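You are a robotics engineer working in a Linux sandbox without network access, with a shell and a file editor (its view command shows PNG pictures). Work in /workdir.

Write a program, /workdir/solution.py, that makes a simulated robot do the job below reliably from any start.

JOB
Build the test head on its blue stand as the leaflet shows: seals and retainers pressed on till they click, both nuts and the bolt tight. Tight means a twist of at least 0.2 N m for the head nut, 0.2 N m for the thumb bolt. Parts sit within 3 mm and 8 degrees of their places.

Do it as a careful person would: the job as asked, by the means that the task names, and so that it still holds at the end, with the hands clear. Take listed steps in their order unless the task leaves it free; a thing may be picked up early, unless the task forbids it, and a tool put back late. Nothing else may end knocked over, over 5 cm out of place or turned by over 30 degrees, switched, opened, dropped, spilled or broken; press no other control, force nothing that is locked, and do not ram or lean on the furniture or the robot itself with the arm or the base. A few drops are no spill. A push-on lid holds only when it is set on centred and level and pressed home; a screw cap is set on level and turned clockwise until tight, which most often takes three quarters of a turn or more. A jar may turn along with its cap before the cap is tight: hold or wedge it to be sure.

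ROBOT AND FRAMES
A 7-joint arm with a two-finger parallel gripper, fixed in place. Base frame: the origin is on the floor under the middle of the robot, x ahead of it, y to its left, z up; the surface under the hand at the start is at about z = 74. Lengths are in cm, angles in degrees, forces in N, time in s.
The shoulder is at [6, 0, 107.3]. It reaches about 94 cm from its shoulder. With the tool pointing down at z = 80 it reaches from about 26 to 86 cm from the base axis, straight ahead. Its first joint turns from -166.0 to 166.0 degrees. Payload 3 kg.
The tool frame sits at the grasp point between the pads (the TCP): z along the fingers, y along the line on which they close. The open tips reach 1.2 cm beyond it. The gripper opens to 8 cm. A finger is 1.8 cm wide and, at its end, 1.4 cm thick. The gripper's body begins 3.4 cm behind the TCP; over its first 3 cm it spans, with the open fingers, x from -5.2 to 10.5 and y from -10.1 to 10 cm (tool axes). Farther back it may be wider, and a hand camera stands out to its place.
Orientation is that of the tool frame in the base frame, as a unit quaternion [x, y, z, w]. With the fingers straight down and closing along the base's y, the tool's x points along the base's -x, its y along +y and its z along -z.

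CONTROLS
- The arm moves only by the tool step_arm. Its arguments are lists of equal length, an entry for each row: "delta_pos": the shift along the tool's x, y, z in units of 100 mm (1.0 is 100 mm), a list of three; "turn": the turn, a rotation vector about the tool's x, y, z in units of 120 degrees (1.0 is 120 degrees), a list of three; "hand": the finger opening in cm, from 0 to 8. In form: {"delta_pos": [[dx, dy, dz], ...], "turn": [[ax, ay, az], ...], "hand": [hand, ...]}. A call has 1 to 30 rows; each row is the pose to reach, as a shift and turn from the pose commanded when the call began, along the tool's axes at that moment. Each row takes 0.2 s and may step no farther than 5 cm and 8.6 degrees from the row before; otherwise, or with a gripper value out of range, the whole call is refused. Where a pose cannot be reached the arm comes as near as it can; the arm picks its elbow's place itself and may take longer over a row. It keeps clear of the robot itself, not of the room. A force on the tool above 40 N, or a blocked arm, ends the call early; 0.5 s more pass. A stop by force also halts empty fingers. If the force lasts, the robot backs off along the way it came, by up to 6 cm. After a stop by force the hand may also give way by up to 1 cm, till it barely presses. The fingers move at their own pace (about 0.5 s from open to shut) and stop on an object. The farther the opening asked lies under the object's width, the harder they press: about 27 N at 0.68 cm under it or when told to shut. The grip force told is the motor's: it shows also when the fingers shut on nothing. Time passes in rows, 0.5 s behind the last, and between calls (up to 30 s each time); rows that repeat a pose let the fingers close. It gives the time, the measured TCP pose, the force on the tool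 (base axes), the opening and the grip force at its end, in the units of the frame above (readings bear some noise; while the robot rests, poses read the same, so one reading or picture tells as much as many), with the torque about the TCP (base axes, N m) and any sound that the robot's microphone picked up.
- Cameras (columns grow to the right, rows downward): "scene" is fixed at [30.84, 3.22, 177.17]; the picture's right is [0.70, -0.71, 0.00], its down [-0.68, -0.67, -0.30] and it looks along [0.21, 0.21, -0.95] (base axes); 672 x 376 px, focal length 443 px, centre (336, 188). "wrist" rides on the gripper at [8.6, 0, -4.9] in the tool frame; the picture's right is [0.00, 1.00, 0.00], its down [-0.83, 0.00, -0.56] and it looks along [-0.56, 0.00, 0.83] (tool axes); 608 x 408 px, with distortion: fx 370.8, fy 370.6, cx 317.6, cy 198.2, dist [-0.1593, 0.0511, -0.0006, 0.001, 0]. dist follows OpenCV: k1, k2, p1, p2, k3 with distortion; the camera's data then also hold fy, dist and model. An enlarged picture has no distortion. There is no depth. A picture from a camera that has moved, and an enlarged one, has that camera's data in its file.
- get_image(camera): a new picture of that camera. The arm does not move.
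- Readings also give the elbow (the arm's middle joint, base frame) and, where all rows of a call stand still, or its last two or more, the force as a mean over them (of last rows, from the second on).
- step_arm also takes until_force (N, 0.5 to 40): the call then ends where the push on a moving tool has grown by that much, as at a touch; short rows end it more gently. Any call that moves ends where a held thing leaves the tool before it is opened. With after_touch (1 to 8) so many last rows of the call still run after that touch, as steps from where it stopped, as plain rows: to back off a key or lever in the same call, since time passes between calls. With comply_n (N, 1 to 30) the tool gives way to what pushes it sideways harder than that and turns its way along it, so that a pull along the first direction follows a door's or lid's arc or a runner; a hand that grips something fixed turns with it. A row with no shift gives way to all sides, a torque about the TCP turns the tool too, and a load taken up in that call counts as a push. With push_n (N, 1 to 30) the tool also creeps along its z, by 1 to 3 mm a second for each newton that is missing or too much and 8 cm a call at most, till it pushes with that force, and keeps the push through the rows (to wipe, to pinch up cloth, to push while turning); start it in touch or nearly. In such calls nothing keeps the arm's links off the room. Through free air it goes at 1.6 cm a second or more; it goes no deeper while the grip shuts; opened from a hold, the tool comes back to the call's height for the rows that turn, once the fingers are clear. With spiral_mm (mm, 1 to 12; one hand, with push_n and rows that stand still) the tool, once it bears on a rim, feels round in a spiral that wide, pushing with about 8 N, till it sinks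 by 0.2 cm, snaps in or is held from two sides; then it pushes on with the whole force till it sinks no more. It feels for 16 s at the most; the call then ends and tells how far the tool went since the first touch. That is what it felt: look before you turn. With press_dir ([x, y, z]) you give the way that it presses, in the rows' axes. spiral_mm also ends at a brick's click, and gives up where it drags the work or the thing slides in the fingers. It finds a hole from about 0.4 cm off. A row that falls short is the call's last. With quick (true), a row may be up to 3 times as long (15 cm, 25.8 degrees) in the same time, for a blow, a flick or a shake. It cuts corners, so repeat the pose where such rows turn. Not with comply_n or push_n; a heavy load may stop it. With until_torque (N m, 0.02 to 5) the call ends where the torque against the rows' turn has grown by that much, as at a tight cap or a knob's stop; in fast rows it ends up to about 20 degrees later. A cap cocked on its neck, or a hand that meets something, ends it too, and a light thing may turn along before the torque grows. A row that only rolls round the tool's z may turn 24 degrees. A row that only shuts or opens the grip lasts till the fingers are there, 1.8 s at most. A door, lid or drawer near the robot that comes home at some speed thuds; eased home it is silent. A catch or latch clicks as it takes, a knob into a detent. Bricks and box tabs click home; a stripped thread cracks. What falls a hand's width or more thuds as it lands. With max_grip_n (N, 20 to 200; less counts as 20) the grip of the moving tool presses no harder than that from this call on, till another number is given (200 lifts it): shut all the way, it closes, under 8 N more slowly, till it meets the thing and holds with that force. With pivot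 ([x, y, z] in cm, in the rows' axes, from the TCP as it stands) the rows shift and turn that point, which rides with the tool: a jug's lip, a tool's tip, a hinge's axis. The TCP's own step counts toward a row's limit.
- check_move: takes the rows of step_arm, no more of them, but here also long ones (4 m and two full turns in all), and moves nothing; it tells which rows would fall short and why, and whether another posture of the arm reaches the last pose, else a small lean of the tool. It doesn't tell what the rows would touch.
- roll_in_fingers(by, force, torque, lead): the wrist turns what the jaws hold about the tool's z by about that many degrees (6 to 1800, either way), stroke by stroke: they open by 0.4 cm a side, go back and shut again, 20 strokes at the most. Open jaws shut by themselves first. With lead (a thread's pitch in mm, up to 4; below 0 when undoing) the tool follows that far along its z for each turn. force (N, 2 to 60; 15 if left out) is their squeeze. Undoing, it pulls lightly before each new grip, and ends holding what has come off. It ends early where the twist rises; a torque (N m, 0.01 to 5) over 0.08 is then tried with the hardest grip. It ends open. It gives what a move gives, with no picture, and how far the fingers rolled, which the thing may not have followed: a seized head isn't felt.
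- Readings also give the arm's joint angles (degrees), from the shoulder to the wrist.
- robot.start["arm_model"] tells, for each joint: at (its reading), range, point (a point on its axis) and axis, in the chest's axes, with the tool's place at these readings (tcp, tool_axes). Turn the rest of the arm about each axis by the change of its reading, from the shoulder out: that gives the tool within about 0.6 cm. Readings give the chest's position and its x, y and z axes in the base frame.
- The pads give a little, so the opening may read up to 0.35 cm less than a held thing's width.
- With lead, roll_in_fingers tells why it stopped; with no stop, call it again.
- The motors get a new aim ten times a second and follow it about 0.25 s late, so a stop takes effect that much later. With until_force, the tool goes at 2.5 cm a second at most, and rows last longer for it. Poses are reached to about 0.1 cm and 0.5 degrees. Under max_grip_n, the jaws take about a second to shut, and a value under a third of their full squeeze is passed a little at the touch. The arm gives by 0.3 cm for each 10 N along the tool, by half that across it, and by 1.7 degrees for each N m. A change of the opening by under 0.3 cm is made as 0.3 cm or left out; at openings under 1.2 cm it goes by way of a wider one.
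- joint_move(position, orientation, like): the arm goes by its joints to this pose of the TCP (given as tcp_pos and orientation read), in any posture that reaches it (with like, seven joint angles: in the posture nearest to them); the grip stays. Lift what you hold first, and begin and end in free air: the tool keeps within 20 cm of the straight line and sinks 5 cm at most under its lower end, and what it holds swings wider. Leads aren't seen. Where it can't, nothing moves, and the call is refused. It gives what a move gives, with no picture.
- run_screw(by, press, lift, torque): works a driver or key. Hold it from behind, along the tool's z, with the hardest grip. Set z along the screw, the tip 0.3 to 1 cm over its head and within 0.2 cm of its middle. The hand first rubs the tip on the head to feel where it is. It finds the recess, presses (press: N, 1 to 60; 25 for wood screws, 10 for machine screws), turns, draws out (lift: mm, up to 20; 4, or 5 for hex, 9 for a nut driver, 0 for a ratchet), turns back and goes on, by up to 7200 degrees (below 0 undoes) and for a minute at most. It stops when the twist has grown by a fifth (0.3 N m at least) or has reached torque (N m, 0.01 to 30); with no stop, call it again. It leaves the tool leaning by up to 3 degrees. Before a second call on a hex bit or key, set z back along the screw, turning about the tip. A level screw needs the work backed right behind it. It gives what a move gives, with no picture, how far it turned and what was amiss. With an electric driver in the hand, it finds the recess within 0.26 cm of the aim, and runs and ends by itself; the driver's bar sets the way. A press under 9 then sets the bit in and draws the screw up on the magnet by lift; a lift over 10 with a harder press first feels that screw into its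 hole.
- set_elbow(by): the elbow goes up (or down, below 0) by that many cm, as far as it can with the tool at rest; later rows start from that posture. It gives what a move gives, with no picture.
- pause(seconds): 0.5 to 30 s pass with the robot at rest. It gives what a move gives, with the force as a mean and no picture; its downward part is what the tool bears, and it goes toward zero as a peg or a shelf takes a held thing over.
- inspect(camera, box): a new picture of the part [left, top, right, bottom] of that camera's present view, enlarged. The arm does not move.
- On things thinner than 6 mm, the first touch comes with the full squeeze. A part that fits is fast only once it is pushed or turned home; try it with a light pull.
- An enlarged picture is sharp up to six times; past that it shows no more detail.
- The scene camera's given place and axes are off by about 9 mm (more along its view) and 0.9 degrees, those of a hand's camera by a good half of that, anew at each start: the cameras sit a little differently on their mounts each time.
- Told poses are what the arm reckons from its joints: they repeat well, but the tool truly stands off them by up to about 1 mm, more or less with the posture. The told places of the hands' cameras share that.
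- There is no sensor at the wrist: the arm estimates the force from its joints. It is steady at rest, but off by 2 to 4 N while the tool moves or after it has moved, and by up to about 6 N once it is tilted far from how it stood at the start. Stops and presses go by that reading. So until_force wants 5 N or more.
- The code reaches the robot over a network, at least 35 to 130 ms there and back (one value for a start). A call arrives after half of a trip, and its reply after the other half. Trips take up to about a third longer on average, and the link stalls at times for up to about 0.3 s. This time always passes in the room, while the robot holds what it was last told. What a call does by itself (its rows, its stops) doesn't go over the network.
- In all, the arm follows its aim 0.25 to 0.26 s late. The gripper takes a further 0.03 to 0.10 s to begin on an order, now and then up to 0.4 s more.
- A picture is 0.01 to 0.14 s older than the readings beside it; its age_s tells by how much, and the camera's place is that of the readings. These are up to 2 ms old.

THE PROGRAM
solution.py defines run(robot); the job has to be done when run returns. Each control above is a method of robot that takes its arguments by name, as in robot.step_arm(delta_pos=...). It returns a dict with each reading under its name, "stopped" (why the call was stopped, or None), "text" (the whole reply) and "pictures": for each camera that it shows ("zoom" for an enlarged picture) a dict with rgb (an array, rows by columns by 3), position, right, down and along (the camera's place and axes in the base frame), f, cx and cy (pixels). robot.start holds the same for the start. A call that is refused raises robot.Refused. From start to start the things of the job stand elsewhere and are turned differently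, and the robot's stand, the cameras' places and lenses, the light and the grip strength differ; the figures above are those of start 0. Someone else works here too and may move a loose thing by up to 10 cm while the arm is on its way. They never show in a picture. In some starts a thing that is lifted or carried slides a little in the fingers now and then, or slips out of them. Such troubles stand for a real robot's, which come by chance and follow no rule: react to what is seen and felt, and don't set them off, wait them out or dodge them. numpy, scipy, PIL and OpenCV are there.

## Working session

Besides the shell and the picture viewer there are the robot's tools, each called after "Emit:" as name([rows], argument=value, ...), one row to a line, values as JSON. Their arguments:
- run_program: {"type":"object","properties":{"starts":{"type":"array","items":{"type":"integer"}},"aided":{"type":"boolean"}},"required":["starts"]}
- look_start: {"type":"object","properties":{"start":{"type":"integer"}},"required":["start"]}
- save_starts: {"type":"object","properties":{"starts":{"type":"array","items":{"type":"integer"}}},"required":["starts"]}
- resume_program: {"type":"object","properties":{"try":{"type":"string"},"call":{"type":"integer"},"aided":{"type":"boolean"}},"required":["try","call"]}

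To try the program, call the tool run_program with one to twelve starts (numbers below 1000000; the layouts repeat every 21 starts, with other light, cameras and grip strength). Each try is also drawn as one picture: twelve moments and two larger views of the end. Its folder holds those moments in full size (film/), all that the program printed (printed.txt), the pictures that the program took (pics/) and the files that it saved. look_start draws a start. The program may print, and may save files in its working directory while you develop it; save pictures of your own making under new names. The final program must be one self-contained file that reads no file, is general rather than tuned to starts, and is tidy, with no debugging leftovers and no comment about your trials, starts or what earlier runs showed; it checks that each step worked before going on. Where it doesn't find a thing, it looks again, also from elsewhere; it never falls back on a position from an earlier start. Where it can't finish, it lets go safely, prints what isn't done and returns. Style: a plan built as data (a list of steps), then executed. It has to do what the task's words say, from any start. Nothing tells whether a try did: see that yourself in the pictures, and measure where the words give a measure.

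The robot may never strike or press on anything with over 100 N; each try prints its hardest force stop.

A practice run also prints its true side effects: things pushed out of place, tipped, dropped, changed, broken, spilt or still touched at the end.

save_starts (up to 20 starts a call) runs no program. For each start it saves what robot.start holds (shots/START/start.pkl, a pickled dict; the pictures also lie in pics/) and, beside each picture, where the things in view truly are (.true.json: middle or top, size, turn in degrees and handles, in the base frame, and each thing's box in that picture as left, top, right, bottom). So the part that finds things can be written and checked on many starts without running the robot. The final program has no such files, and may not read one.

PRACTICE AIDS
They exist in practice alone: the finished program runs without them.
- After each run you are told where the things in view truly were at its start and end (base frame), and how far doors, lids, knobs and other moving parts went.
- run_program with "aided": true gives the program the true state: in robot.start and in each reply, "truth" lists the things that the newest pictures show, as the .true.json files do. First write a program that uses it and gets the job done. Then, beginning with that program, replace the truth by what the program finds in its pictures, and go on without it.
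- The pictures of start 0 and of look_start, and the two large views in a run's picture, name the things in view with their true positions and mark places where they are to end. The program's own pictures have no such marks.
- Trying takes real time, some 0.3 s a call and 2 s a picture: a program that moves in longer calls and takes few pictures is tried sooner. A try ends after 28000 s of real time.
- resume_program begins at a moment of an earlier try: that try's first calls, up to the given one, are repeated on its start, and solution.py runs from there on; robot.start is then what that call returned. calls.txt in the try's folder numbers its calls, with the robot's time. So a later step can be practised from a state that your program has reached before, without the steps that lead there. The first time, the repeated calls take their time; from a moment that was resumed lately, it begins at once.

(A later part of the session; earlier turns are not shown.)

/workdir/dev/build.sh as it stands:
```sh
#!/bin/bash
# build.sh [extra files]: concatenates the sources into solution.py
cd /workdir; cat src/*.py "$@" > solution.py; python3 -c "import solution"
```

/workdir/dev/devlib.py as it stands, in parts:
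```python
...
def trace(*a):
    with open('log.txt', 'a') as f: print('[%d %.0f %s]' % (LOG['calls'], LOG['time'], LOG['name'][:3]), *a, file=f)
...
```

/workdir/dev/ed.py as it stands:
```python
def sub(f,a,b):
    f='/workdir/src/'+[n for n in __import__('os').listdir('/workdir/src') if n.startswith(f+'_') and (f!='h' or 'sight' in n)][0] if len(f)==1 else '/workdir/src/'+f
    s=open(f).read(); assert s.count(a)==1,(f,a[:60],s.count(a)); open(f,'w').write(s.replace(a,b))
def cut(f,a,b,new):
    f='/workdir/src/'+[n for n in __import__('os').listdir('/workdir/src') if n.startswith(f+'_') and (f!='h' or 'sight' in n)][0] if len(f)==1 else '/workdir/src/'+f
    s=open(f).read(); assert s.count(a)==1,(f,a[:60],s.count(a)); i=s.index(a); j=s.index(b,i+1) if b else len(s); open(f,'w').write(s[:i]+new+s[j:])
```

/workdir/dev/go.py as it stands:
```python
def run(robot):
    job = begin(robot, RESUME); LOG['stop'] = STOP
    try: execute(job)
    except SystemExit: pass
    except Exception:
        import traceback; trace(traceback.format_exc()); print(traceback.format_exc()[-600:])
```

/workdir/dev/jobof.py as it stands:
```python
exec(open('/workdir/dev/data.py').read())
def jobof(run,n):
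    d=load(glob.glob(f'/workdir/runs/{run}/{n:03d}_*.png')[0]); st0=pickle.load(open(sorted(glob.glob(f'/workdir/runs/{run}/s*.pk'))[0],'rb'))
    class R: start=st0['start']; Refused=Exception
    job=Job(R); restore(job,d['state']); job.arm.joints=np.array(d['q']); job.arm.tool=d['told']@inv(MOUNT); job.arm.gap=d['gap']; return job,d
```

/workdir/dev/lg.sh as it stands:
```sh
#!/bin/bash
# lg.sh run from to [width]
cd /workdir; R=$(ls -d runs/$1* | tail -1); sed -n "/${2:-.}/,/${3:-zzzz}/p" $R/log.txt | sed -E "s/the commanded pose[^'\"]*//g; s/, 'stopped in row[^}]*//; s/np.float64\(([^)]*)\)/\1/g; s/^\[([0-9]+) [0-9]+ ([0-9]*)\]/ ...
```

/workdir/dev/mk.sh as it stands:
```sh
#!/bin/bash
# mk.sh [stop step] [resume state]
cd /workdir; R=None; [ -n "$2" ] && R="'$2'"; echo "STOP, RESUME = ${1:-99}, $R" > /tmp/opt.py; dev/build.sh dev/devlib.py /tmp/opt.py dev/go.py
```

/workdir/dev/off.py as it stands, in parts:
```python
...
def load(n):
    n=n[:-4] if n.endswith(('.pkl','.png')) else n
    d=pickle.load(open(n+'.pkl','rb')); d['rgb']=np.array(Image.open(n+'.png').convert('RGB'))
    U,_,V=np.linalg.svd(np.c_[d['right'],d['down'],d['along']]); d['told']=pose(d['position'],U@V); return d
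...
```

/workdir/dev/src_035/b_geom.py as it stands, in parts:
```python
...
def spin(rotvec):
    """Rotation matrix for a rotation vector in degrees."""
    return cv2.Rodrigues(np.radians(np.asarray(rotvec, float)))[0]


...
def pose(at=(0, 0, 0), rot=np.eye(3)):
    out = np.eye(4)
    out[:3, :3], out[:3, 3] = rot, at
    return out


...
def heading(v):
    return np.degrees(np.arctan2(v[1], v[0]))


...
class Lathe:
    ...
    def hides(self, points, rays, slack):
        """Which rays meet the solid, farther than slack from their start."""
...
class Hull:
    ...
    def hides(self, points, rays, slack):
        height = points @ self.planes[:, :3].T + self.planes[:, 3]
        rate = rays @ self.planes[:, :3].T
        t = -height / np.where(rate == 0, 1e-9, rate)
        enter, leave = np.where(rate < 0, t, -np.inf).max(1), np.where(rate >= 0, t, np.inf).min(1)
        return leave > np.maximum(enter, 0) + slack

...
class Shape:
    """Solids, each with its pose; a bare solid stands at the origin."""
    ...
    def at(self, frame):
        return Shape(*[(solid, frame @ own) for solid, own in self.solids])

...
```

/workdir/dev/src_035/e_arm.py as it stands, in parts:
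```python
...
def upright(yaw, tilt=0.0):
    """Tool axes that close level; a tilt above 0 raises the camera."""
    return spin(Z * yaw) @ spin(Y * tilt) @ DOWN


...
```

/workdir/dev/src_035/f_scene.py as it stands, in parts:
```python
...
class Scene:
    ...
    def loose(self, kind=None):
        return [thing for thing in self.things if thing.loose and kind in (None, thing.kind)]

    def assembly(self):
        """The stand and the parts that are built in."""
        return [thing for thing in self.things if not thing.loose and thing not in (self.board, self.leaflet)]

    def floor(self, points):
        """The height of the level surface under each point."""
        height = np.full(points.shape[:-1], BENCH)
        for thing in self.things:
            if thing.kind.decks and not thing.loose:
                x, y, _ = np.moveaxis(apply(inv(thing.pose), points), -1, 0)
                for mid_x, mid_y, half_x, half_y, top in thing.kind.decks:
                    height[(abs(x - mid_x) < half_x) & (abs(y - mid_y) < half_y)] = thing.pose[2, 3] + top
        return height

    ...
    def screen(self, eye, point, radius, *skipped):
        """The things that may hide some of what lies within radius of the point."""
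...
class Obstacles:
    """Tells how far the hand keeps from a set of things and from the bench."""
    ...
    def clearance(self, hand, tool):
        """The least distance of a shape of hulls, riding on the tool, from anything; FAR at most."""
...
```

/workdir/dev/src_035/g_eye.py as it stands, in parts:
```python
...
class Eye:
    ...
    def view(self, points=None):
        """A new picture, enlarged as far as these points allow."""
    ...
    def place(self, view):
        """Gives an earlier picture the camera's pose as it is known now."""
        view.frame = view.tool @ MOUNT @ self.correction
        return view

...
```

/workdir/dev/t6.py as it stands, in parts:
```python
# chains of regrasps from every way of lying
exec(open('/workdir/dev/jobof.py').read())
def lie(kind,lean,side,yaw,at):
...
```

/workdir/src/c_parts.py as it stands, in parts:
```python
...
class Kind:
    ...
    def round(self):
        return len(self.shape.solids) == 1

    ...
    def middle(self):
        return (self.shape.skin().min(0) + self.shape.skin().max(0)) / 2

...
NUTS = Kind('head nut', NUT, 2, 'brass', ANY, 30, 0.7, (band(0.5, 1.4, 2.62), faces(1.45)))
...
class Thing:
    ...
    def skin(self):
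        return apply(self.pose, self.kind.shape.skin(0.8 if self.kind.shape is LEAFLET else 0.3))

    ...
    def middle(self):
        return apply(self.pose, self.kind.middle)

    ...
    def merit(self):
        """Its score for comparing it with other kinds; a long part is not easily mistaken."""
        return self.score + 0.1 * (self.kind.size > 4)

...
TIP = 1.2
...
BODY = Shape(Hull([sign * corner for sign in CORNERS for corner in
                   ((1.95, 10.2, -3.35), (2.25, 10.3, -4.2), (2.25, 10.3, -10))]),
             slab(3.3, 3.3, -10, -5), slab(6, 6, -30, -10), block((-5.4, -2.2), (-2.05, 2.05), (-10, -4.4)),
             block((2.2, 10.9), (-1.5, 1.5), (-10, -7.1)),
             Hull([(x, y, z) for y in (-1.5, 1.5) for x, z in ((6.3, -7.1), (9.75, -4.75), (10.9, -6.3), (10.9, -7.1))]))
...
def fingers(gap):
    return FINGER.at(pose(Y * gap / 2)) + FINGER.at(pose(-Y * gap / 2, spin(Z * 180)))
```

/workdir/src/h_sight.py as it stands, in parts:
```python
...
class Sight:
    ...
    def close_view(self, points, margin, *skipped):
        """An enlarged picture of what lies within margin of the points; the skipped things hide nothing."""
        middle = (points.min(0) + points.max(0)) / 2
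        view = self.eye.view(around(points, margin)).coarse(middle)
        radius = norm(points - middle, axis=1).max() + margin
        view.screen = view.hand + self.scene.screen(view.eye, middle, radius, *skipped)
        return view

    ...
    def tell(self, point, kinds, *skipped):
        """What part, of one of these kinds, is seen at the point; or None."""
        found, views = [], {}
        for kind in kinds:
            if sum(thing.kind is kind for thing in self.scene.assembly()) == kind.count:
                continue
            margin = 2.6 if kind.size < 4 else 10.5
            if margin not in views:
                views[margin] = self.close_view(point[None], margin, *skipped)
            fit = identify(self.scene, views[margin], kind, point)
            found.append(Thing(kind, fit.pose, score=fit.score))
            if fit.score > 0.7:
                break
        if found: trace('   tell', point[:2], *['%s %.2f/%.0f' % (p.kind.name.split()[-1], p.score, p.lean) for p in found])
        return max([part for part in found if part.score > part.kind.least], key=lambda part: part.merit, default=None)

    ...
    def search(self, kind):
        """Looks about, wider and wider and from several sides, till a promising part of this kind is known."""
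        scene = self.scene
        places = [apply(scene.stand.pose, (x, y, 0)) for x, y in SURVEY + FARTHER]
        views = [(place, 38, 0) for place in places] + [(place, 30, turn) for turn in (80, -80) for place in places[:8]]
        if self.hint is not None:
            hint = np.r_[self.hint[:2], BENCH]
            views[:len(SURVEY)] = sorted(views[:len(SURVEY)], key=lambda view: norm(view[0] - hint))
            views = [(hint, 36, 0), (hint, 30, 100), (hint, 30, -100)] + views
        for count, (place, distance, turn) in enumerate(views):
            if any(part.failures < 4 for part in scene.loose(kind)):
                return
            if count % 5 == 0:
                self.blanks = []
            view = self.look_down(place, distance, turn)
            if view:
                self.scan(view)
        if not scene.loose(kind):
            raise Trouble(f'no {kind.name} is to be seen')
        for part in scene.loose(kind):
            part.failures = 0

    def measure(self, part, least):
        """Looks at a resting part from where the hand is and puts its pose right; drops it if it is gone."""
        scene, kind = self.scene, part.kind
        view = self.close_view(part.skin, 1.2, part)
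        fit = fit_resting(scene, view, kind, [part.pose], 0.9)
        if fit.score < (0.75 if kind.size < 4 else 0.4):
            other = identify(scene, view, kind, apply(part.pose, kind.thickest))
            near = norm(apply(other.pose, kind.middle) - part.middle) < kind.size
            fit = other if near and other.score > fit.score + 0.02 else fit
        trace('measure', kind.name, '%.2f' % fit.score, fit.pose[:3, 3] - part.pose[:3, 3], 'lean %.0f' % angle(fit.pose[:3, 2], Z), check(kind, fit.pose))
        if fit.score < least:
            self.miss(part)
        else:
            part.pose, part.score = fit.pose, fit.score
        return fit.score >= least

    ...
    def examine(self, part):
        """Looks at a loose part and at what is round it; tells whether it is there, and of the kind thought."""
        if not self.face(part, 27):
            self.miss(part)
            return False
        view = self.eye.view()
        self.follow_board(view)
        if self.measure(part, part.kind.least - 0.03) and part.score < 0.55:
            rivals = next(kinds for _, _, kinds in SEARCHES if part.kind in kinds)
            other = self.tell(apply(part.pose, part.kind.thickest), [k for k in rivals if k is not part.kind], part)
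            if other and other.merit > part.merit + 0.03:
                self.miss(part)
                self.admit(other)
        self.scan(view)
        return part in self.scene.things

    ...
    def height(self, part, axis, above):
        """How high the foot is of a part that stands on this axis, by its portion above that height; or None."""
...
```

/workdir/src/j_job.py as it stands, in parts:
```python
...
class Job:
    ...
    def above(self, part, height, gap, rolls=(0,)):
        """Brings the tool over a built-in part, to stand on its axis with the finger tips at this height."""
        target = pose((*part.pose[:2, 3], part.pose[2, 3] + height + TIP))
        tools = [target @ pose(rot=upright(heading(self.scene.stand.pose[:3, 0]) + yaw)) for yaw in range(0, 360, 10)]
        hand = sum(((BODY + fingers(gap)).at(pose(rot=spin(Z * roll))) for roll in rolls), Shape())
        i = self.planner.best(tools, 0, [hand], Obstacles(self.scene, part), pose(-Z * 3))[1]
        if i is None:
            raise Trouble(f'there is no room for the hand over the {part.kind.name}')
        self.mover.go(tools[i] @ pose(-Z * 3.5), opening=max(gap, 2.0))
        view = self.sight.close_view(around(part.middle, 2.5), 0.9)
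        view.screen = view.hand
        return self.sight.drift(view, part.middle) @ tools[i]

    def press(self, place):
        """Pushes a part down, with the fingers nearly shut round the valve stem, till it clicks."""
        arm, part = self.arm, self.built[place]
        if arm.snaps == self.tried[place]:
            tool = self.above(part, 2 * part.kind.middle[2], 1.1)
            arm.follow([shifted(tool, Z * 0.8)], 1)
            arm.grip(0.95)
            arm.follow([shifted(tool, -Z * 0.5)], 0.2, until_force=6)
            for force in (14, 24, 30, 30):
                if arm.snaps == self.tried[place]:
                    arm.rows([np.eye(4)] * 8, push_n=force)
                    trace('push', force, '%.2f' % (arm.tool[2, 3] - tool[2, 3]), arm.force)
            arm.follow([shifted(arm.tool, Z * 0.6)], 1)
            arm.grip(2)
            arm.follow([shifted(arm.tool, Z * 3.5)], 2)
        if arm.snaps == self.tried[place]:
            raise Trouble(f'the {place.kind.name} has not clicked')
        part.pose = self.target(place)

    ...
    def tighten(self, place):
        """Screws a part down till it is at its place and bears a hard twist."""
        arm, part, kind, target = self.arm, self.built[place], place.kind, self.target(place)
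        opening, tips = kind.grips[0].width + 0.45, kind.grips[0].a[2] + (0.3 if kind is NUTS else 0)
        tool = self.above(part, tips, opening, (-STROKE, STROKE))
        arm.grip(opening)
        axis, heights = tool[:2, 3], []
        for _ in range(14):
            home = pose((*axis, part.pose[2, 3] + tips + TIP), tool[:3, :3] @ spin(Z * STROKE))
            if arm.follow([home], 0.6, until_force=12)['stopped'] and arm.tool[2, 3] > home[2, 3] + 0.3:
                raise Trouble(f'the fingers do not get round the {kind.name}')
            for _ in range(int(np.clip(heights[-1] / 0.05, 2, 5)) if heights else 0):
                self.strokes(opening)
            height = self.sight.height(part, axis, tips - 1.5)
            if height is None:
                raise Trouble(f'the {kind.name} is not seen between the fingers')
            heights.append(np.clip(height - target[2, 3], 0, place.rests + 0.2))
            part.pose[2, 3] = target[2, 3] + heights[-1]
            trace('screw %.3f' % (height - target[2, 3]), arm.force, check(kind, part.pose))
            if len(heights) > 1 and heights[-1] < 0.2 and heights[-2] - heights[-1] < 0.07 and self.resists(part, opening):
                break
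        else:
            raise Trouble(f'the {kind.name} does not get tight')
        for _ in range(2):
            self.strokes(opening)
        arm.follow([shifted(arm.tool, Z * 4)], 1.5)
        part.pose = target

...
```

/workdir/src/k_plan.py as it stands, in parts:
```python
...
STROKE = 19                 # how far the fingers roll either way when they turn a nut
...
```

```bash
cd /workdir; dev/lg.sh 039_start21 "===== put cylinder head 0" "===== put intake nut 0" 200 | head -50; echo; dev/lg.sh 039_start23 "===== secure 0" "===== put intake valve 0" 200 | head -70
```

```text
103 058 ===== put cylinder head 0
106 060 measure cylinder head .59 [-.02 -.02 -.] lean 0 | err [-.05 -.15 -.01] t0
108 061 measure cylinder head .64 [.04 .05 -.02] lean 0 | err [-.01 -.1 -.03] t0
110 061 at grasp [-.01 -.05 -.05] [2. -.2 -1.2] tilt 0 None
111 061 gripped cylinder head 5.61 [.9 -1. -1.9]
112 061 >> step_arm {'stopped': 'row 4: the held thing left the tool'}
112 061 TROUBLE it slipped in the fingers
117 062 drift .66 [-.04 .02 -.05]
117 062 on axis intake valve .64 .47 [.01 .02 -.] lean .2 | err [-.02 -.07 -.05] t0
119 063 drift .67 [-.02 .01 -.04]
119 063 on axis exhaust valve .73 .46 [-.04 .06 .04] lean .9 | err [-.04 -.04 .01] t0
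119 063 ===== put cylinder head 1
121 064 missed exhaust valve [42.99 30.1 75.36]
122 065 tell [30. 47.42] head .75/0
125 067 measure cylinder head .59 [-. .02 .01] lean 0 | err [. -.13 -.01] t0
127 068 measure cylinder head .65 [.03 .01 -.02] lean 0 | err [.03 -.12 -.03] t0
129 068 at grasp [.01 -. -.06] [.6 -.3 .1] tilt 0 None
130 068 gripped cylinder head 5.61 [. -.2 -.1]
133 069 held cylinder head .56 .56 .50 slid .07 [-.07 .01 -.01] [-.11 -.25 -.01] | err [.01 -.12 -.02] t0
133 069 drift .86 [-.03 -.03 -.02]
135 069 down [-.02 .07 1.11] [.3 -.8 -4.6]
138 070 drift .61 [-. -.02 -.04]
138 070 on axis cylinder head .65 .57 [.03 .02 -.] lean .1 | err [-.04 -.07 -.05] t0
139 070 SAVED s05 call 139
139 070 ===== put intake nut 0

62 042 ===== secure 0
65 044 measure thumb bolt .44 [-.02 .26 -.] lean 84 
67 046 tell [65.71 27.32] retainer .28/92 cap .31/180 valve .33/97 valve .47/95 seat .16/70
67 046 missed thumb bolt [67.31 31.33 74.86]
67 046 TROUBLE the thumb bolt is not where it was seen
69 046 ===== secure 1
73 049 tell [64.84 26.45] retainer .30/90 cap .40/93 valve .25/91 valve .53/96 bolt .46/86 seat .22/90
94 059 tell [36.23 39.83] retainer .26/89 cap .00/0 valve .08/89 valve .34/91 bolt .20/106 seat .37/95
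105 064 tell [32.53 43.64] seat .00/0 nut .00/0
127 075 tell [36.02 39.72] retainer .06/101 cap .00/0 valve .05/95 valve .15/104 bolt .09/180 seat .26/101
135 080 tell [25.85 26.65] retainer .52/130 cap .22/168 valve .11/98 valve .22/105 bolt .12/84 seat .22/90
139 081 missed lash cap [80.46 -19.28 74.52]
152 087 TROUBLE no thumb bolt is to be seen
154 087 ===== secure 2
157 089 tell [80.76 -19.22] retainer .15/88 cap .70/0
176 098 tell [36.35 39.92] retainer .29/94 cap .14/84 valve .06/0 valve .25/92 bolt .17/79 seat .43/94
188 104 tell [32.47 43.63] seat .00/0 nut .00/0
199 109 missed spring retainer [26.56 25.31 75.26]
216 118 tell [25.65 26.91] retainer .48/130 cap .18/26 valve .11/101 valve .28/82 bolt .13/82 seat .18/90
233 126 tell [65.65 26.18] retainer .21/87 cap .24/19 valve .20/97 valve .27/96 bolt .45/84 seat .14/90
236 128 measure thumb bolt .44 [-.03 .08 -.02] lean 84 
238 130 tell [65.7 27.31] retainer .29/89 cap .31/180 valve .33/101 valve .43/91 seat .16/70
238 130 secure 83.98888133066836 [. . . . . . . . . . . .]
239 130 SAVED s02 call 239
239 130 ===== put intake valve 0
```

```bash
cd /workdir; cat dev/sheet.py; python3 dev/sheet.py 039_start21 142 143 144 174; python3 dev/sheet.py 039_start21 142 143 144 174 >/dev/null
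```

```text
import sys,glob
from PIL import Image,ImageDraw
run=sys.argv[1]; ns=sys.argv[2:]
R=sorted(glob.glob(f'/workdir/runs/{run}*'))[-1]
W=456;H=306;cols=3
im=Image.new('RGB',(W*min(cols,len(ns)),H*((len(ns)+cols-1)//cols)))
for k,n in enumerate(ns):
    f=glob.glob(f'{R}/{int(n):03d}_*.png')[0]
    p=Image.open(f).convert('RGB').resize((W,H),Image.LANCZOS); ImageDraw.Draw(p).text((3,3),f.split('/')[-1],fill=(255,255,0))
    im.paste(p,(W*(k%cols),H*(k//cols)))
im.save('/tmp/sheet.png')
```

View /tmp/sheet.png

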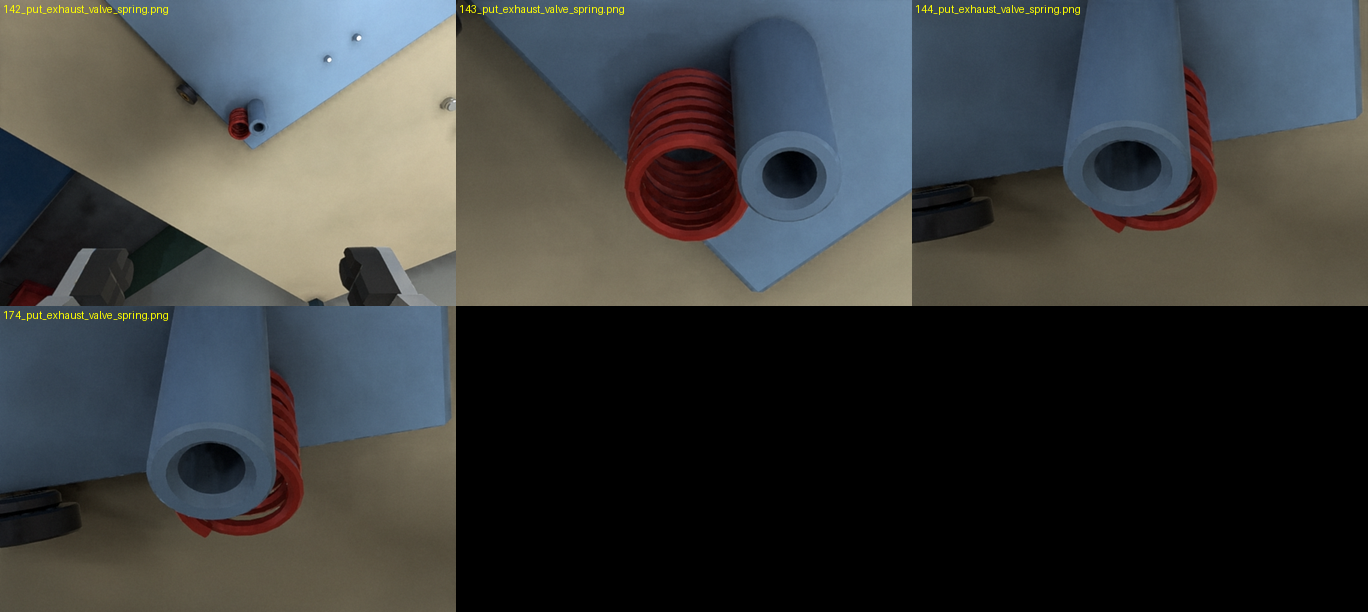

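```bash
cd /workdir; dev/lg.sh 039_start23 "." "===== secure 0" 220 | grep -E "tell|survey" | head -40; dev/lg.sh 039_start9 "===== put intake spring retainer 0" "===== put exhaust spring retainer 1" 200 | head -60
```

```text
23 010 tell [85.09 -4.24] carrier .70/0
24 011 tell [74.37 7.44] seal .90/0
25 012 tell [68.12 22.85] seat .24/0 nut .25/1
26 013 tell [86.1 -15.75] seat .29/93 nut .28/0
27 014 tell [62.98 4.11] seat .75/0
29 016 tell [67.23 9.29] retainer .28/180 cap .64/180 valve .11/0 valve .33/90 bolt .26/180 seat .78/0
30 017 tell [68.02 22.72] retainer .78/0
32 019 tell [65.82 28.1] retainer .28/87 cap .19/73 valve .36/91 valve .26/110 bolt .62/83 seat .13/53
34 021 tell [69.96 -12.03] retainer .16/94 cap .65/0 valve .10/104 valve .22/87 bolt .18/106 seat .10/0
36 023 tell [80.57 -19.2] retainer .15/94 cap .56/0 valve .13/96 valve .22/97 bolt .15/90 seat .08/0
38 025 tell [85.26 -14.93] retainer .62/0 cap .16/146 valve .14/96 valve .18/90 bolt .36/98 seat .29/94
43 028 tell [56.76 48.62] seat .43/0 nut .70/0
47 031 tell [46.47 61.08] retainer .29/0 cap .15/180 valve .61/0 valve .18/0 bolt .39/94 seat .16/0
51 033 tell [33.8 45.48] head .73/0
52 034 tell [48.3 22.72] seal .82/0
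53 035 tell [22.63 34.42] seat .47/0 nut .82/0
55 037 tell [31.22 32.58] retainer .24/92 cap .28/180 valve .32/0 valve .63/0 bolt .35/180 seat .13/94
57 039 tell [36.24 39.86] retainer .26/91 cap .13/91 valve .07/91 valve .31/87 bolt .19/70 seat .38/86
60 041 tell [50.53 15.83] spring .79/0
61 042 tell [55.16 6.92] spring .40/87
61 042 survey ['bolt .62', 'cap .56', 'cap .65', 'carrier .70', 'head .73', 'nut .70', 'nut .82', 'retainer .62', 'retainer .78', 'seal .82', 'seal .90', 'seat .75', 'seat .78', 'spring .40', 'spring .79', 'valve .61', '
67 046 tell [65.71 27.32] retainer .28/92 cap .31/180 valve .33/97 valve .47/95 seat .16/70
73 049 tell [64.84 26.45] retainer .30/90 cap .40/93 valve .25/91 valve .53/96 bolt .46/86 seat .22/90
94 059 tell [36.23 39.83] retainer .26/89 cap .00/0 valve .08/89 valve .34/91 bolt .20/106 seat .37/95
105 064 tell [32.53 43.64] seat .00/0 nut .00/0
127 075 tell [36.02 39.72] retainer .06/101 cap .00/0 valve .05/95 valve .15/104 bolt .09/180 seat .26/101
135 080 tell [25.85 26.65] retainer .52/130 cap .22/168 valve .11/98 valve .22/105 bolt .12/84 seat .22/90
157 089 tell [80.76 -19.22] retainer .15/88 cap .70/0
176 098 tell [36.35 39.92] retainer .29/94 cap .14/84 valve .06/0 valve .25/92 bolt .17/79 seat .43/94
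188 104 tell [32.47 43.63] seat .00/0 nut .00/0
216 118 tell [25.65 26.91] retainer .48/130 cap .18/26 valve .11/101 valve .28/82 bolt .13/82 seat .18/90
233 126 tell [65.65 26.18] retainer .21/87 cap .24/19 valve .20/97 valve .27/96 bolt .45/84 seat .14/90
238 130 tell [65.7 27.31] retainer .29/89 cap .31/180 valve .33/101 valve .43/91 seat .16/70
244 134 tell [64.12 24.3] retainer .32/87 cap .52/124 valve .43/91 bolt .42/87 seat .20/56
249 138 tell [30.9 31.58] retainer .28/84 cap .28/23 valve .34/1 bolt .29/83 seat .11/91
268 145 tell [46.54 61.09] retainer .33/0 cap .16/0 bolt .33/88 seat .16/0
571 216 tell [66.62 8.74] retainer .14/180 cap .34/0 bolt .11/180
679 241 tell [89.55 2.11] cap .22/59 bolt .15/85
730 256 tell [65.09 26.27] bolt .48/84
371 128 ===== put intake spring retainer 0
374 130 measure spring retainer .62 [.08 .04 -.] lean 0 | err [.1 -.06 .02] t0
376 132 tell [65.57 16.05] retainer .18/91 cap .27/180 bolt .18/180
378 133 measure spring retainer .54 [.02 .02 -.02] lean 0 | err [.12 -.04 .] t0
380 133 at grasp [.01 -.04 -.03] [-.2 -.1 .8] tilt 0 None
381 133 gripped spring retainer 2.36 [-.2 -.1 .9]
383 133 >> step_arm {'stopped': 'row 9: the held thing left the tool', 'heard': 'thud'}
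383 133 TROUBLE it slipped in the fingers
385 133 ===== put intake spring retainer 1
387 134 drift .65 [-. .03 -.]
387 134 on axis spring retainer .23 .20 [.2 .16 -.35] lean 5.0 
389 135 drift .58 [-.04 .04 -.04]
389 135 on axis spring retainer .18 .19 [-.04 -.01 .] lean 1.5 
392 136 drift .61 [-.01 .01 .02]
392 136 on axis spring retainer .29 .22 [.01 .03 .01] lean .4 
394 137 board .64 .76 [.18 -.14 -.18]
395 138 measure spring retainer .75 [.06 .01 .01] lean 0 
397 140 tell [34.4 27.22] retainer .16/87 cap .36/180 bolt .12/180
399 141 measure spring retainer .64 [.01 .05 -.01] lean 0 
401 141 at grasp [.09 -.02 .01] [.2 1.1 -.2] tilt 0 None
402 141 gripped spring retainer 2.36 [.1 1. -.3]
405 142 held spring retainer .78 .78 .78 slid .02 [-.02 -. .] [1.76 -.12 .02] 
405 142 drift .63 [.02 .05 -.03]
407 142 down [-.05 .02 .15] [-.1 .5 5.9]
410 143 drift .64 [.02 .08 -.01]
410 143 on axis spring retainer .84 .59 [.01 .04 .13] lean .2 
411 143 SAVED s19 call 411
411 143 ===== press intake spring retainer 0
413 144 drift .61 [.03 .05 .01]
416 144 >> step_arm {'stopped': 'row 7: FORCE'}
417 144 push 14 .06 [-1.5 -2. 14.1]
418 144 >> step_arm {'heard': 'snap'}
418 144 push 24 -.04 [-2.9 -8.1 24.]
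422 144 SAVED s20 call 422
422 144 ===== put exhaust spring retainer 0
426 147 tell [56.13 41.94] retainer .51/180 cap .20/113 bolt .45/180
428 149 tell [60.58 58.56] retainer .18/90 cap .27/180 bolt .22/91
430 151 tell [64.06 61.59] retainer .13/89 cap .22/93 bolt .05/180
434 154 tell [35.69 27.3] retainer .13/91 cap .34/180 bolt .18/180
465 168 tell [70.26 15.9] retainer .24/93 cap .24/180 bolt .22/92
471 172 tell [74.73 44.04] retainer .10/87 cap .22/92 bolt .13/180
473 174 tell [69.97 45.21] retainer .11/88 cap .23/180 bolt .13/180
475 176 tell [72.89 45.13] retainer .11/91 cap .19/180 bolt .12/84
477 178 tell [76.73 43.41] retainer .10/180 cap .18/180 bolt .13/82
479 180 tell [70.82 43.33] retainer .10/88 cap .21/180 bolt .14/180
481 182 tell [58.18 57.35] retainer .17/68 cap .29/180 bolt .20/87
487 186 tell [7.66 37.17] retainer .24/94 cap .17/180 bolt .28/180
489 188 tell [34.18 27.63] retainer .15/60 cap .32/0 bolt .18/96
513 200 tell [73.93 10.85] retainer .09/85 cap .20/180 bolt .12/90
526 206 TROUBLE no spring retainer is to be seen
528 206 ===== put exhaust spring retainer 1
```

```bash
cd /workdir; python3 dev/sheet.py 039_start23 43 44 46 49 59 80
```

```text
(no output)
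```

View /tmp/sheet.png

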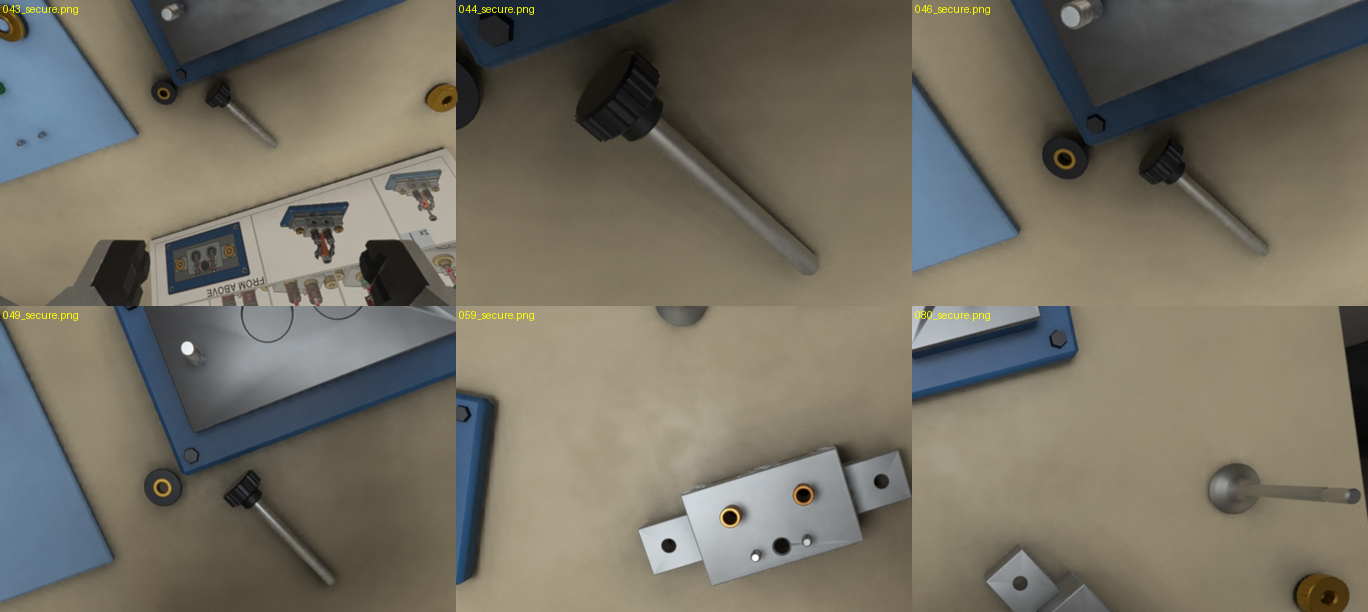

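```bash
cd /workdir; cat dev/data.py dev/off.py | head -80; cat > /tmp/y.py <<'E'
import glob,pickle,numpy as np
last=None
for f in sorted(glob.glob('runs/039_start9/*.pkl')):
    d=pickle.load(open(f,'rb')); n=int(d['name'][:3])
    if 128<=n<215:
        r=[(np.round(t['centre'],1).tolist(),t['tilt']) for t in d['truth'] or [] if 'retainer' in t['name']]
        if r: print(n,r)
print([ (t[0],t[1][:3,3].round(1)) for t in d['state']['things'] if t[0] in('stand','leaflet','kitting board')])
E
python3 /tmp/y.py | head -50; sed -n 378,386p runs/039_start9/calls.txt | cut -c1-200
```

```text
exec(open('/workdir/dev/off.py').read()); exec(open('/workdir/dev/devlib.py').read())
from multiprocessing import Pool
cv2.setNumThreads(1)
def trace(*a): pass
TN={k.replace('_',' '):v for k,v in NAMES.items()}
RUNS=sorted(glob.glob('/workdir/runs/029_*')+glob.glob('/workdir/runs/030_*'))
TC=pickle.load(open('/workdir/dev/trueC.pk','rb'))
def parts_of(run):
    ps=json.load(open(run+'/parts.json')); ps.sort(key=lambda t: heading(t['centre'])); return ps
def scene_of(st):
    class J: pass
    j=J(); j.scene=Scene(); j.sight=J(); j.sight.eye=J(); j.arm=J(); restore(j,st); return j.scene
HUES={}
def hues_of(run):
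    if run not in HUES:
        st=load(sorted(glob.glob(run+'/*_wide.png'))[0])['state']; sc=scene_of(st); fs=sorted(glob.glob(run+'/*_setup.png'))
        wide=[f for f in fs if (lambda d:d['box'][2]-d['box'][0]>600)(load(f))]
        i=[k for k,f in enumerate(fs) if f not in wide][0]
        v=mkview(load(fs[i-1]),st['C']); h=v.hues(1); near=(norm(v.ground(BENCH)-sc.stand.pose[:3,3],axis=2)<20)&(h.sum(2)>0)
        a=np.median(h[near],0)
        v=mkview(load(fs[-1]),st['C']); b=np.median(v.hues(1)[v.silhouette(sc.board.shape)],0)
        HUES[run]=[a,b]
    return HUES[run]
def opened(f):
    d=load(f); st=d['state']; sc=scene_of(st)
    if 'hues' not in st: sc.hues=hues_of(os.path.dirname(f))
    return mkview(d,st['C']), sc, d
def centre_crop(v,c,r,size=150):
    p=v.project(np.array(c)); s=r/v.pixel_size(np.array(c)); k=size/2/s
    return cv2.warpAffine(cv2.GaussianBlur(v.rgb,(0,0),max(.1,.35/k)),np.array([[k,0,size/2-k*p[0]],[0,k,size/2-k*p[1]]]),(size,size))
import sys, glob, pickle, time
from PIL import Image
for f in sorted(glob.glob('/workdir/src/*.py')): exec(compile(open(f).read(),f,'exec'))
np.set_printoptions(precision=3,suppress=True,linewidth=170)
def load(n):
    n=n[:-4] if n.endswith(('.pkl','.png')) else n
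    d=pickle.load(open(n+'.pkl','rb')); d['rgb']=np.array(Image.open(n+'.png').convert('RGB'))
    U,_,V=np.linalg.svd(np.c_[d['right'],d['down'],d['along']]); d['told']=pose(d['position'],U@V); return d
def draw(v,shape,T,up=2,im=None,col=(255,0,255),spacing=3):
    if im is None: im=cv2.resize(v.rgb,None,fx=up,fy=up,interpolation=cv2.INTER_CUBIC)
    _,px,_=v.outline(shape,T,spacing)
    for u,w in ((px+.5)*up-.5).round().astype(int): im[w:w+1,u:u+1]=col; im[max(0,w-1):w+1,max(0,u-1):u+1]=col
    return im
def sheet(ims,out='/tmp/a.png',cols=2,scale=1):
    h=max(i.shape[0] for i in ims); w=max(i.shape[1] for i in ims)
    W=np.zeros((h*((len(ims)+cols-1)//cols),w*cols,3),np.uint8)
    for k,i in enumerate(ims): W[k//cols*h:k//cols*h+i.shape[0],k%cols*w:k%cols*w+i.shape[1]]=i
    if scale!=1: W=cv2.resize(W,None,fx=scale,fy=scale,interpolation=cv2.INTER_AREA)
    Image.fromarray(W).save(out)
def rect(v,T,ex,ey,xr,yr,ppc=50,grid=1.):
    xs=np.arange(xr[0],xr[1],1/ppc); ys=np.arange(yr[1],yr[0],-1/ppc)
    P=apply(T,xs[None,:,None]*np.array(ex)+ys[:,None,None]*np.array(ey))
    im=cv2.remap(v.rgb,v.project(P).astype(np.float32),None,cv2.INTER_CUBIC); ov=im.copy()
    for x in np.arange(np.ceil(xr[0]/grid)*grid,xr[1],grid):
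        u=int(round((x-xr[0])*ppc)); cv2.line(ov,(u,0),(u,im.shape[0]),(255,0,255),1); cv2.putText(im,f'{x:.3g}',(u+2,10),0,.35,(255,255,0))
    for y in np.arange(np.ceil(yr[0]/grid)*grid,yr[1],grid):
        w=int(round((yr[1]-y)*ppc)); cv2.line(ov,(0,w),(im.shape[1],w),(255,0,255),1); cv2.putText(im,f'{y:.3g}',(2,w-2),0,.35,(255,255,0))
    return cv2.addWeighted(im,.75,ov,.25,0)
def triang(ds,pxs,C=np.eye(4)):
    A=np.zeros((3,3));b=np.zeros(3);rs=[]
    for d,p in zip(ds,pxs):
        F=d['told']@C; r=unit(F[:3,:3]@[(p[0]+.5-d['cx'])/d['f'],(p[1]+.5-d['cy'])/d['f'],1]); M=np.eye(3)-np.outer(r,r); A+=M; b+=M@F[:3,3]
    return np.linalg.solve(A,b)
def bundle(make,par,free,ds,T0,C,fitC=False,reach=(.3,.15,.08,.05,.04),sig=(.03,.03),hold=None,verbose=True,psig=.3,screen=None,seek=0):
    """shape parameters, common pose, camera correction and per-view errors"""
    par=dict(par); T=T0.copy(); E=[np.eye(4) for d in ds]; C=C.copy(); par0=dict(par); Tp=T0.copy()
    hold=stiffness(1,(0.01,0.01,5)) if hold is None else hold
    vs=[mkview(d) for d in ds]
    if seek:
        for i,(d,v) in enumerate(zip(ds,vs)):
            v.frame=d['told']@C
            E[i]=pose(v.seek(make(par),[T],seek,seek/15)[0].pose[:3,3]-T[:3,3])
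    for rc in reach:
        sh=make(par); n=len(free)+12+6*len(ds); obs=[]
        alts=[make({**par,k:par[k]+1e-3}) for k in free]
        from scipy.spatial import cKDTree
        for i,(d,v) in enumerate(zip(ds,vs)):
            v.frame=d['told']@C
            if screen: v.screen=screen(d,C)
            Ti=nudged(T,offset(E[i],np.eye(4)))
128 [([15.5, 34.7, 74.5], 0), ([67.1, 30.8, 74.5], 0)]
129 [([15.5, 34.7, 74.5], 0), ([67.1, 30.8, 74.5], 0)]
130 [([15.5, 34.7, 74.5], 0), ([67.1, 30.8, 74.5], 0)]
131 [([15.5, 34.7, 74.5], 0), ([67.1, 30.8, 74.5], 0)]
132 [([15.5, 34.7, 74.5], 0), ([67.1, 30.8, 74.5], 0)]
133 [([15.5, 34.7, 74.5], 0), ([67.1, 30.8, 74.5], 0)]
[('stand', array([27. , 48.1, 74. ])), ('leaflet', array([38.7, 68.9, 74. ])), ('kitting board', array([47.1, 26.3, 74. ]))]
378 910.1 s inspect
379 912.2 s step_arm
380 914.0 s step_arm
381 915.1 s step_arm
382 916.5 s step_arm
383 919.2 s step_arm
384 920.2 s step_arm
385 921.9 s step_arm
386 924.6 s step_arm
```

```bash
cd /workdir; ls runs/039_start9/ | grep -v -E "^[0-9]{3}_|^s[0-9]"; ls runs/039_start9/film; python3 - <<'E'
import pickle,glob
for n in (133,134,138,150,200):
    d=pickle.load(open(glob.glob(f'runs/039_start9/{n}_*.pkl')[0],'rb')); print(n, None if d['truth'] is None else [(t['name'],t.get('centre')) for t in d['truth']][:30])
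E
```

```text
calls.txt
film
film.png
log.txt
pics
printed.txt
solution.py
00_0s.png
01_56s.png
02_109s.png
03_194s.png
04_315s.png
05_500s.png
06_749s.png
07_929s.png
08_1146s.png
09_1490s.png
10_1835s.png
11_2235s.png
133 [('bright intake valve', [24.7, 49.0, 81.8]), ('black exhaust valve', [27.7, 45.9, 81.8]), ('cylinder head', [26.8, 48.1, 80.0]), ('spring seat', [27.7, 45.9, 81.5]), ('valve spring', [24.8, 48.8, 83.2]), ('lash cap', [43.2, 54.2, 74.5]), ('spring seat', [24.8, 48.9, 81.5]), ('valve spring', [27.8, 45.9, 83.2]), ('lash cap', [59.6, 11.5, 74.5]), ('rocker carrier', [67.9, 18.1, 77.7]), ('stem seal', [27.7, 45.9, 82.5]), ('spring retainer', [15.5, 34.7, 74.5]), ('head nut', [22.2, 52.8, 80.3]), ('stem seal', [24.7, 48.9, 82.5]), ('spring retainer', [67.1, 30.8, 74.5]), ('head nut', [31.5, 43.4, 80.3])]
134 []
138 []
150 []
200 []
```

View /workdir/runs/039_start9/film.png

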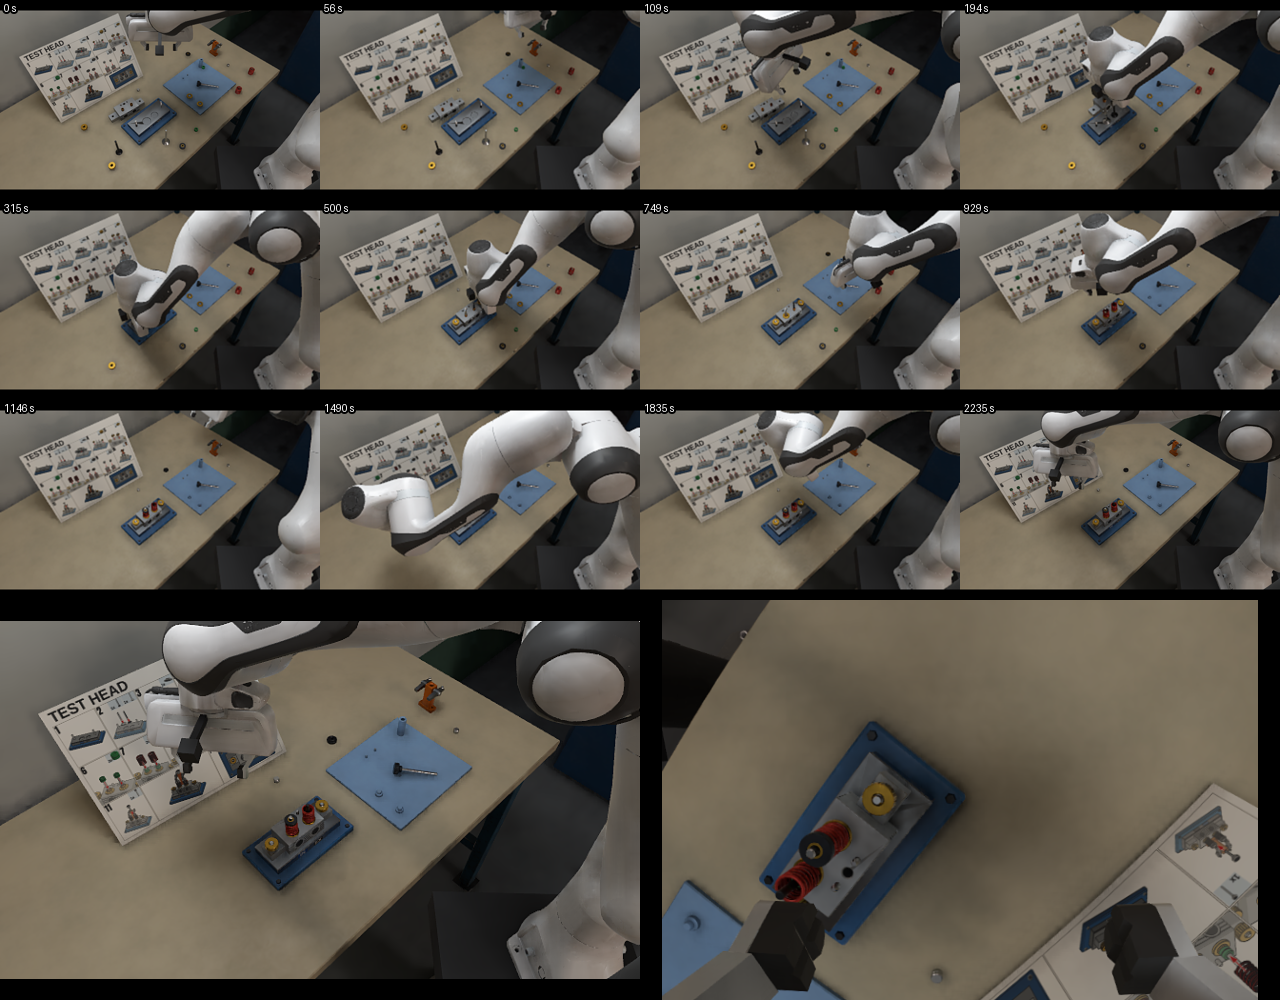

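```bash
cd /workdir; cat > /tmp/e.py <<'E'
exec(open('/workdir/dev/ed.py').read())
sub('f','''    def floor(self, points):''','''    def merit(self, part):
        """A part's merit, lessened if all of its kind are known to be elsewhere."""
        others = sum(other.kind is part.kind and other.score > part.score - 0.1
                     and norm(other.middle - part.middle) > max(1.5, 0.6 * part.kind.size) for other in self.loose())
        built = sum(other.kind is part.kind for other in self.assembly())
        return part.merit - 0.2 * (others + built >= part.kind.count)

    def floor(self, points):''')
sub('h','''key=lambda part: part.merit, default=None)''','''key=self.scene.merit, default=None)''')
sub('h','''if other and other.merit > part.merit + 0.03:''','''if other and self.scene.merit(other) > self.scene.merit(part) + 0.03:''')
sub('h','''            if count % 5 == 0:
                self.blanks = []
''','''            if count % 5 == 0:
                self.blanks = []
            if count % 10 == 9:     # it may have been taken for something else
                scene.things = [thing for thing in scene.things if not thing.loose or thing.score > 0.55]
''')
sub('h','''        view = self.close_view(part.skin, 1.2, part)
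        fit = fit_resting''','''        view = self.close_view(part.skin, 1.2, part)
        if view.screen.hides(part.skin[::7], view.eye).mean() > 0.5:
            trace('hidden', kind.name)
            return True
        fit = fit_resting''')
sub('h','''"""Looks at a resting part from where the hand is and puts its pose right; drops it if it is gone."""''','''"""Puts a resting part's pose right, unless it is hidden from here; drops the part if it is gone."""''')
sub('j','''        tool = self.above(part, tips, opening, (-STROKE, STROKE))''','''        tool = self.above(part, target[2, 3] + tips, opening, (-STROKE, STROKE))''')
sub('j','''tool = self.above(part, 2 * part.kind.middle[2], 1.1)''','''tool = self.above(part, part.skin[:, 2].max(), 1.1)''')
sub('j','''"""Brings the tool over a built-in part, to stand on its axis with the finger tips at this height."""
        target = pose((*part.pose[:2, 3], part.pose[2, 3] + height + TIP))''','''"""Brings the tool over a built-in part; gives its pose on the part's axis with the tips at this height."""
        target = pose((*part.pose[:2, 3], height + TIP))''')
E
python3 /tmp/e.py; cat > /tmp/t.py <<'E'
exec(open('/workdir/dev/jobof.py').read())
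for run,tagi in (('039_start25','tighten_intake_nut'),('039_start9','tighten_exhaust_nut'),('039_start9','tighten_intake_nut'),('039_start37','tighten_thumb_bolt')):
    n=int(os.path.basename(sorted(glob.glob(f'/workdir/runs/{run}/*{tagi}.png'))[0])[:3])
    job,d=jobof(run,n); place=[p for p in job.built if p.name.replace(' ','_')==tagi[8:]][0]; part=job.built[place]; kind=place.kind; target=job.target(place)
    opening, tips = kind.grips[0].width + 0.45, kind.grips[0].a[2] + (0.3 if kind is NUTS else 0)
    hand = sum(((BODY + fingers(opening)).at(pose(rot=spin(Z * roll))) for roll in (-19,19)), Shape()); ob=Obstacles(job.scene,part)
    for h in (target[2,3]+tips,):
        T=pose((*part.pose[:2,3],h+TIP)); print(run,tagi,[(yaw,round(ob.clearance(hand,T@pose(rot=upright(heading(job.scene.stand.pose[:3,0])+yaw))),2)) for yaw in (0,10,170,180,190,350,90,270)])
E
OMP_NUM_THREADS=1 python3 /tmp/t.py | sed 's/np.float64//g'
```

```text
039_start25 tighten_intake_nut [(0, (-0.3)), (10, (-0.8)), (170, (-0.8)), (180, (0.13)), (190, (-0.8)), (350, (-0.8)), (90, (-1.35)), (270, (-1.35))]
039_start9 tighten_exhaust_nut [(0, (0.13)), (10, (-0.8)), (170, (-0.8)), (180, (-0.3)), (190, (-0.8)), (350, (-0.8)), (90, (-1.35)), (270, (-1.35))]
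039_start9 tighten_intake_nut [(0, (-0.3)), (10, (-0.8)), (170, (-0.8)), (180, (0.2)), (190, (-0.8)), (350, (-0.8)), (90, (-1.35)), (270, (-1.35))]
039_start37 tighten_thumb_bolt [(0, (0.62)), (10, (0.62)), (170, (0.62)), (180, (0.62)), (190, (0.62)), (350, (0.62)), (90, (0.62)), (270, (0.62))]
```

```bash
cd /workdir; cat > /tmp/e.py <<'E'
exec(open('/workdir/dev/ed.py').read())
sub('j','''opening, (-STROKE, STROKE))''','''opening, (3 - STROKE, STROKE - 3))''')
E
python3 /tmp/e.py; dev/mk.sh; python3 -c "import ast;ast.parse(open('solution.py').read())"; cp -r src dev/src_040
```

```text
(no output)
```

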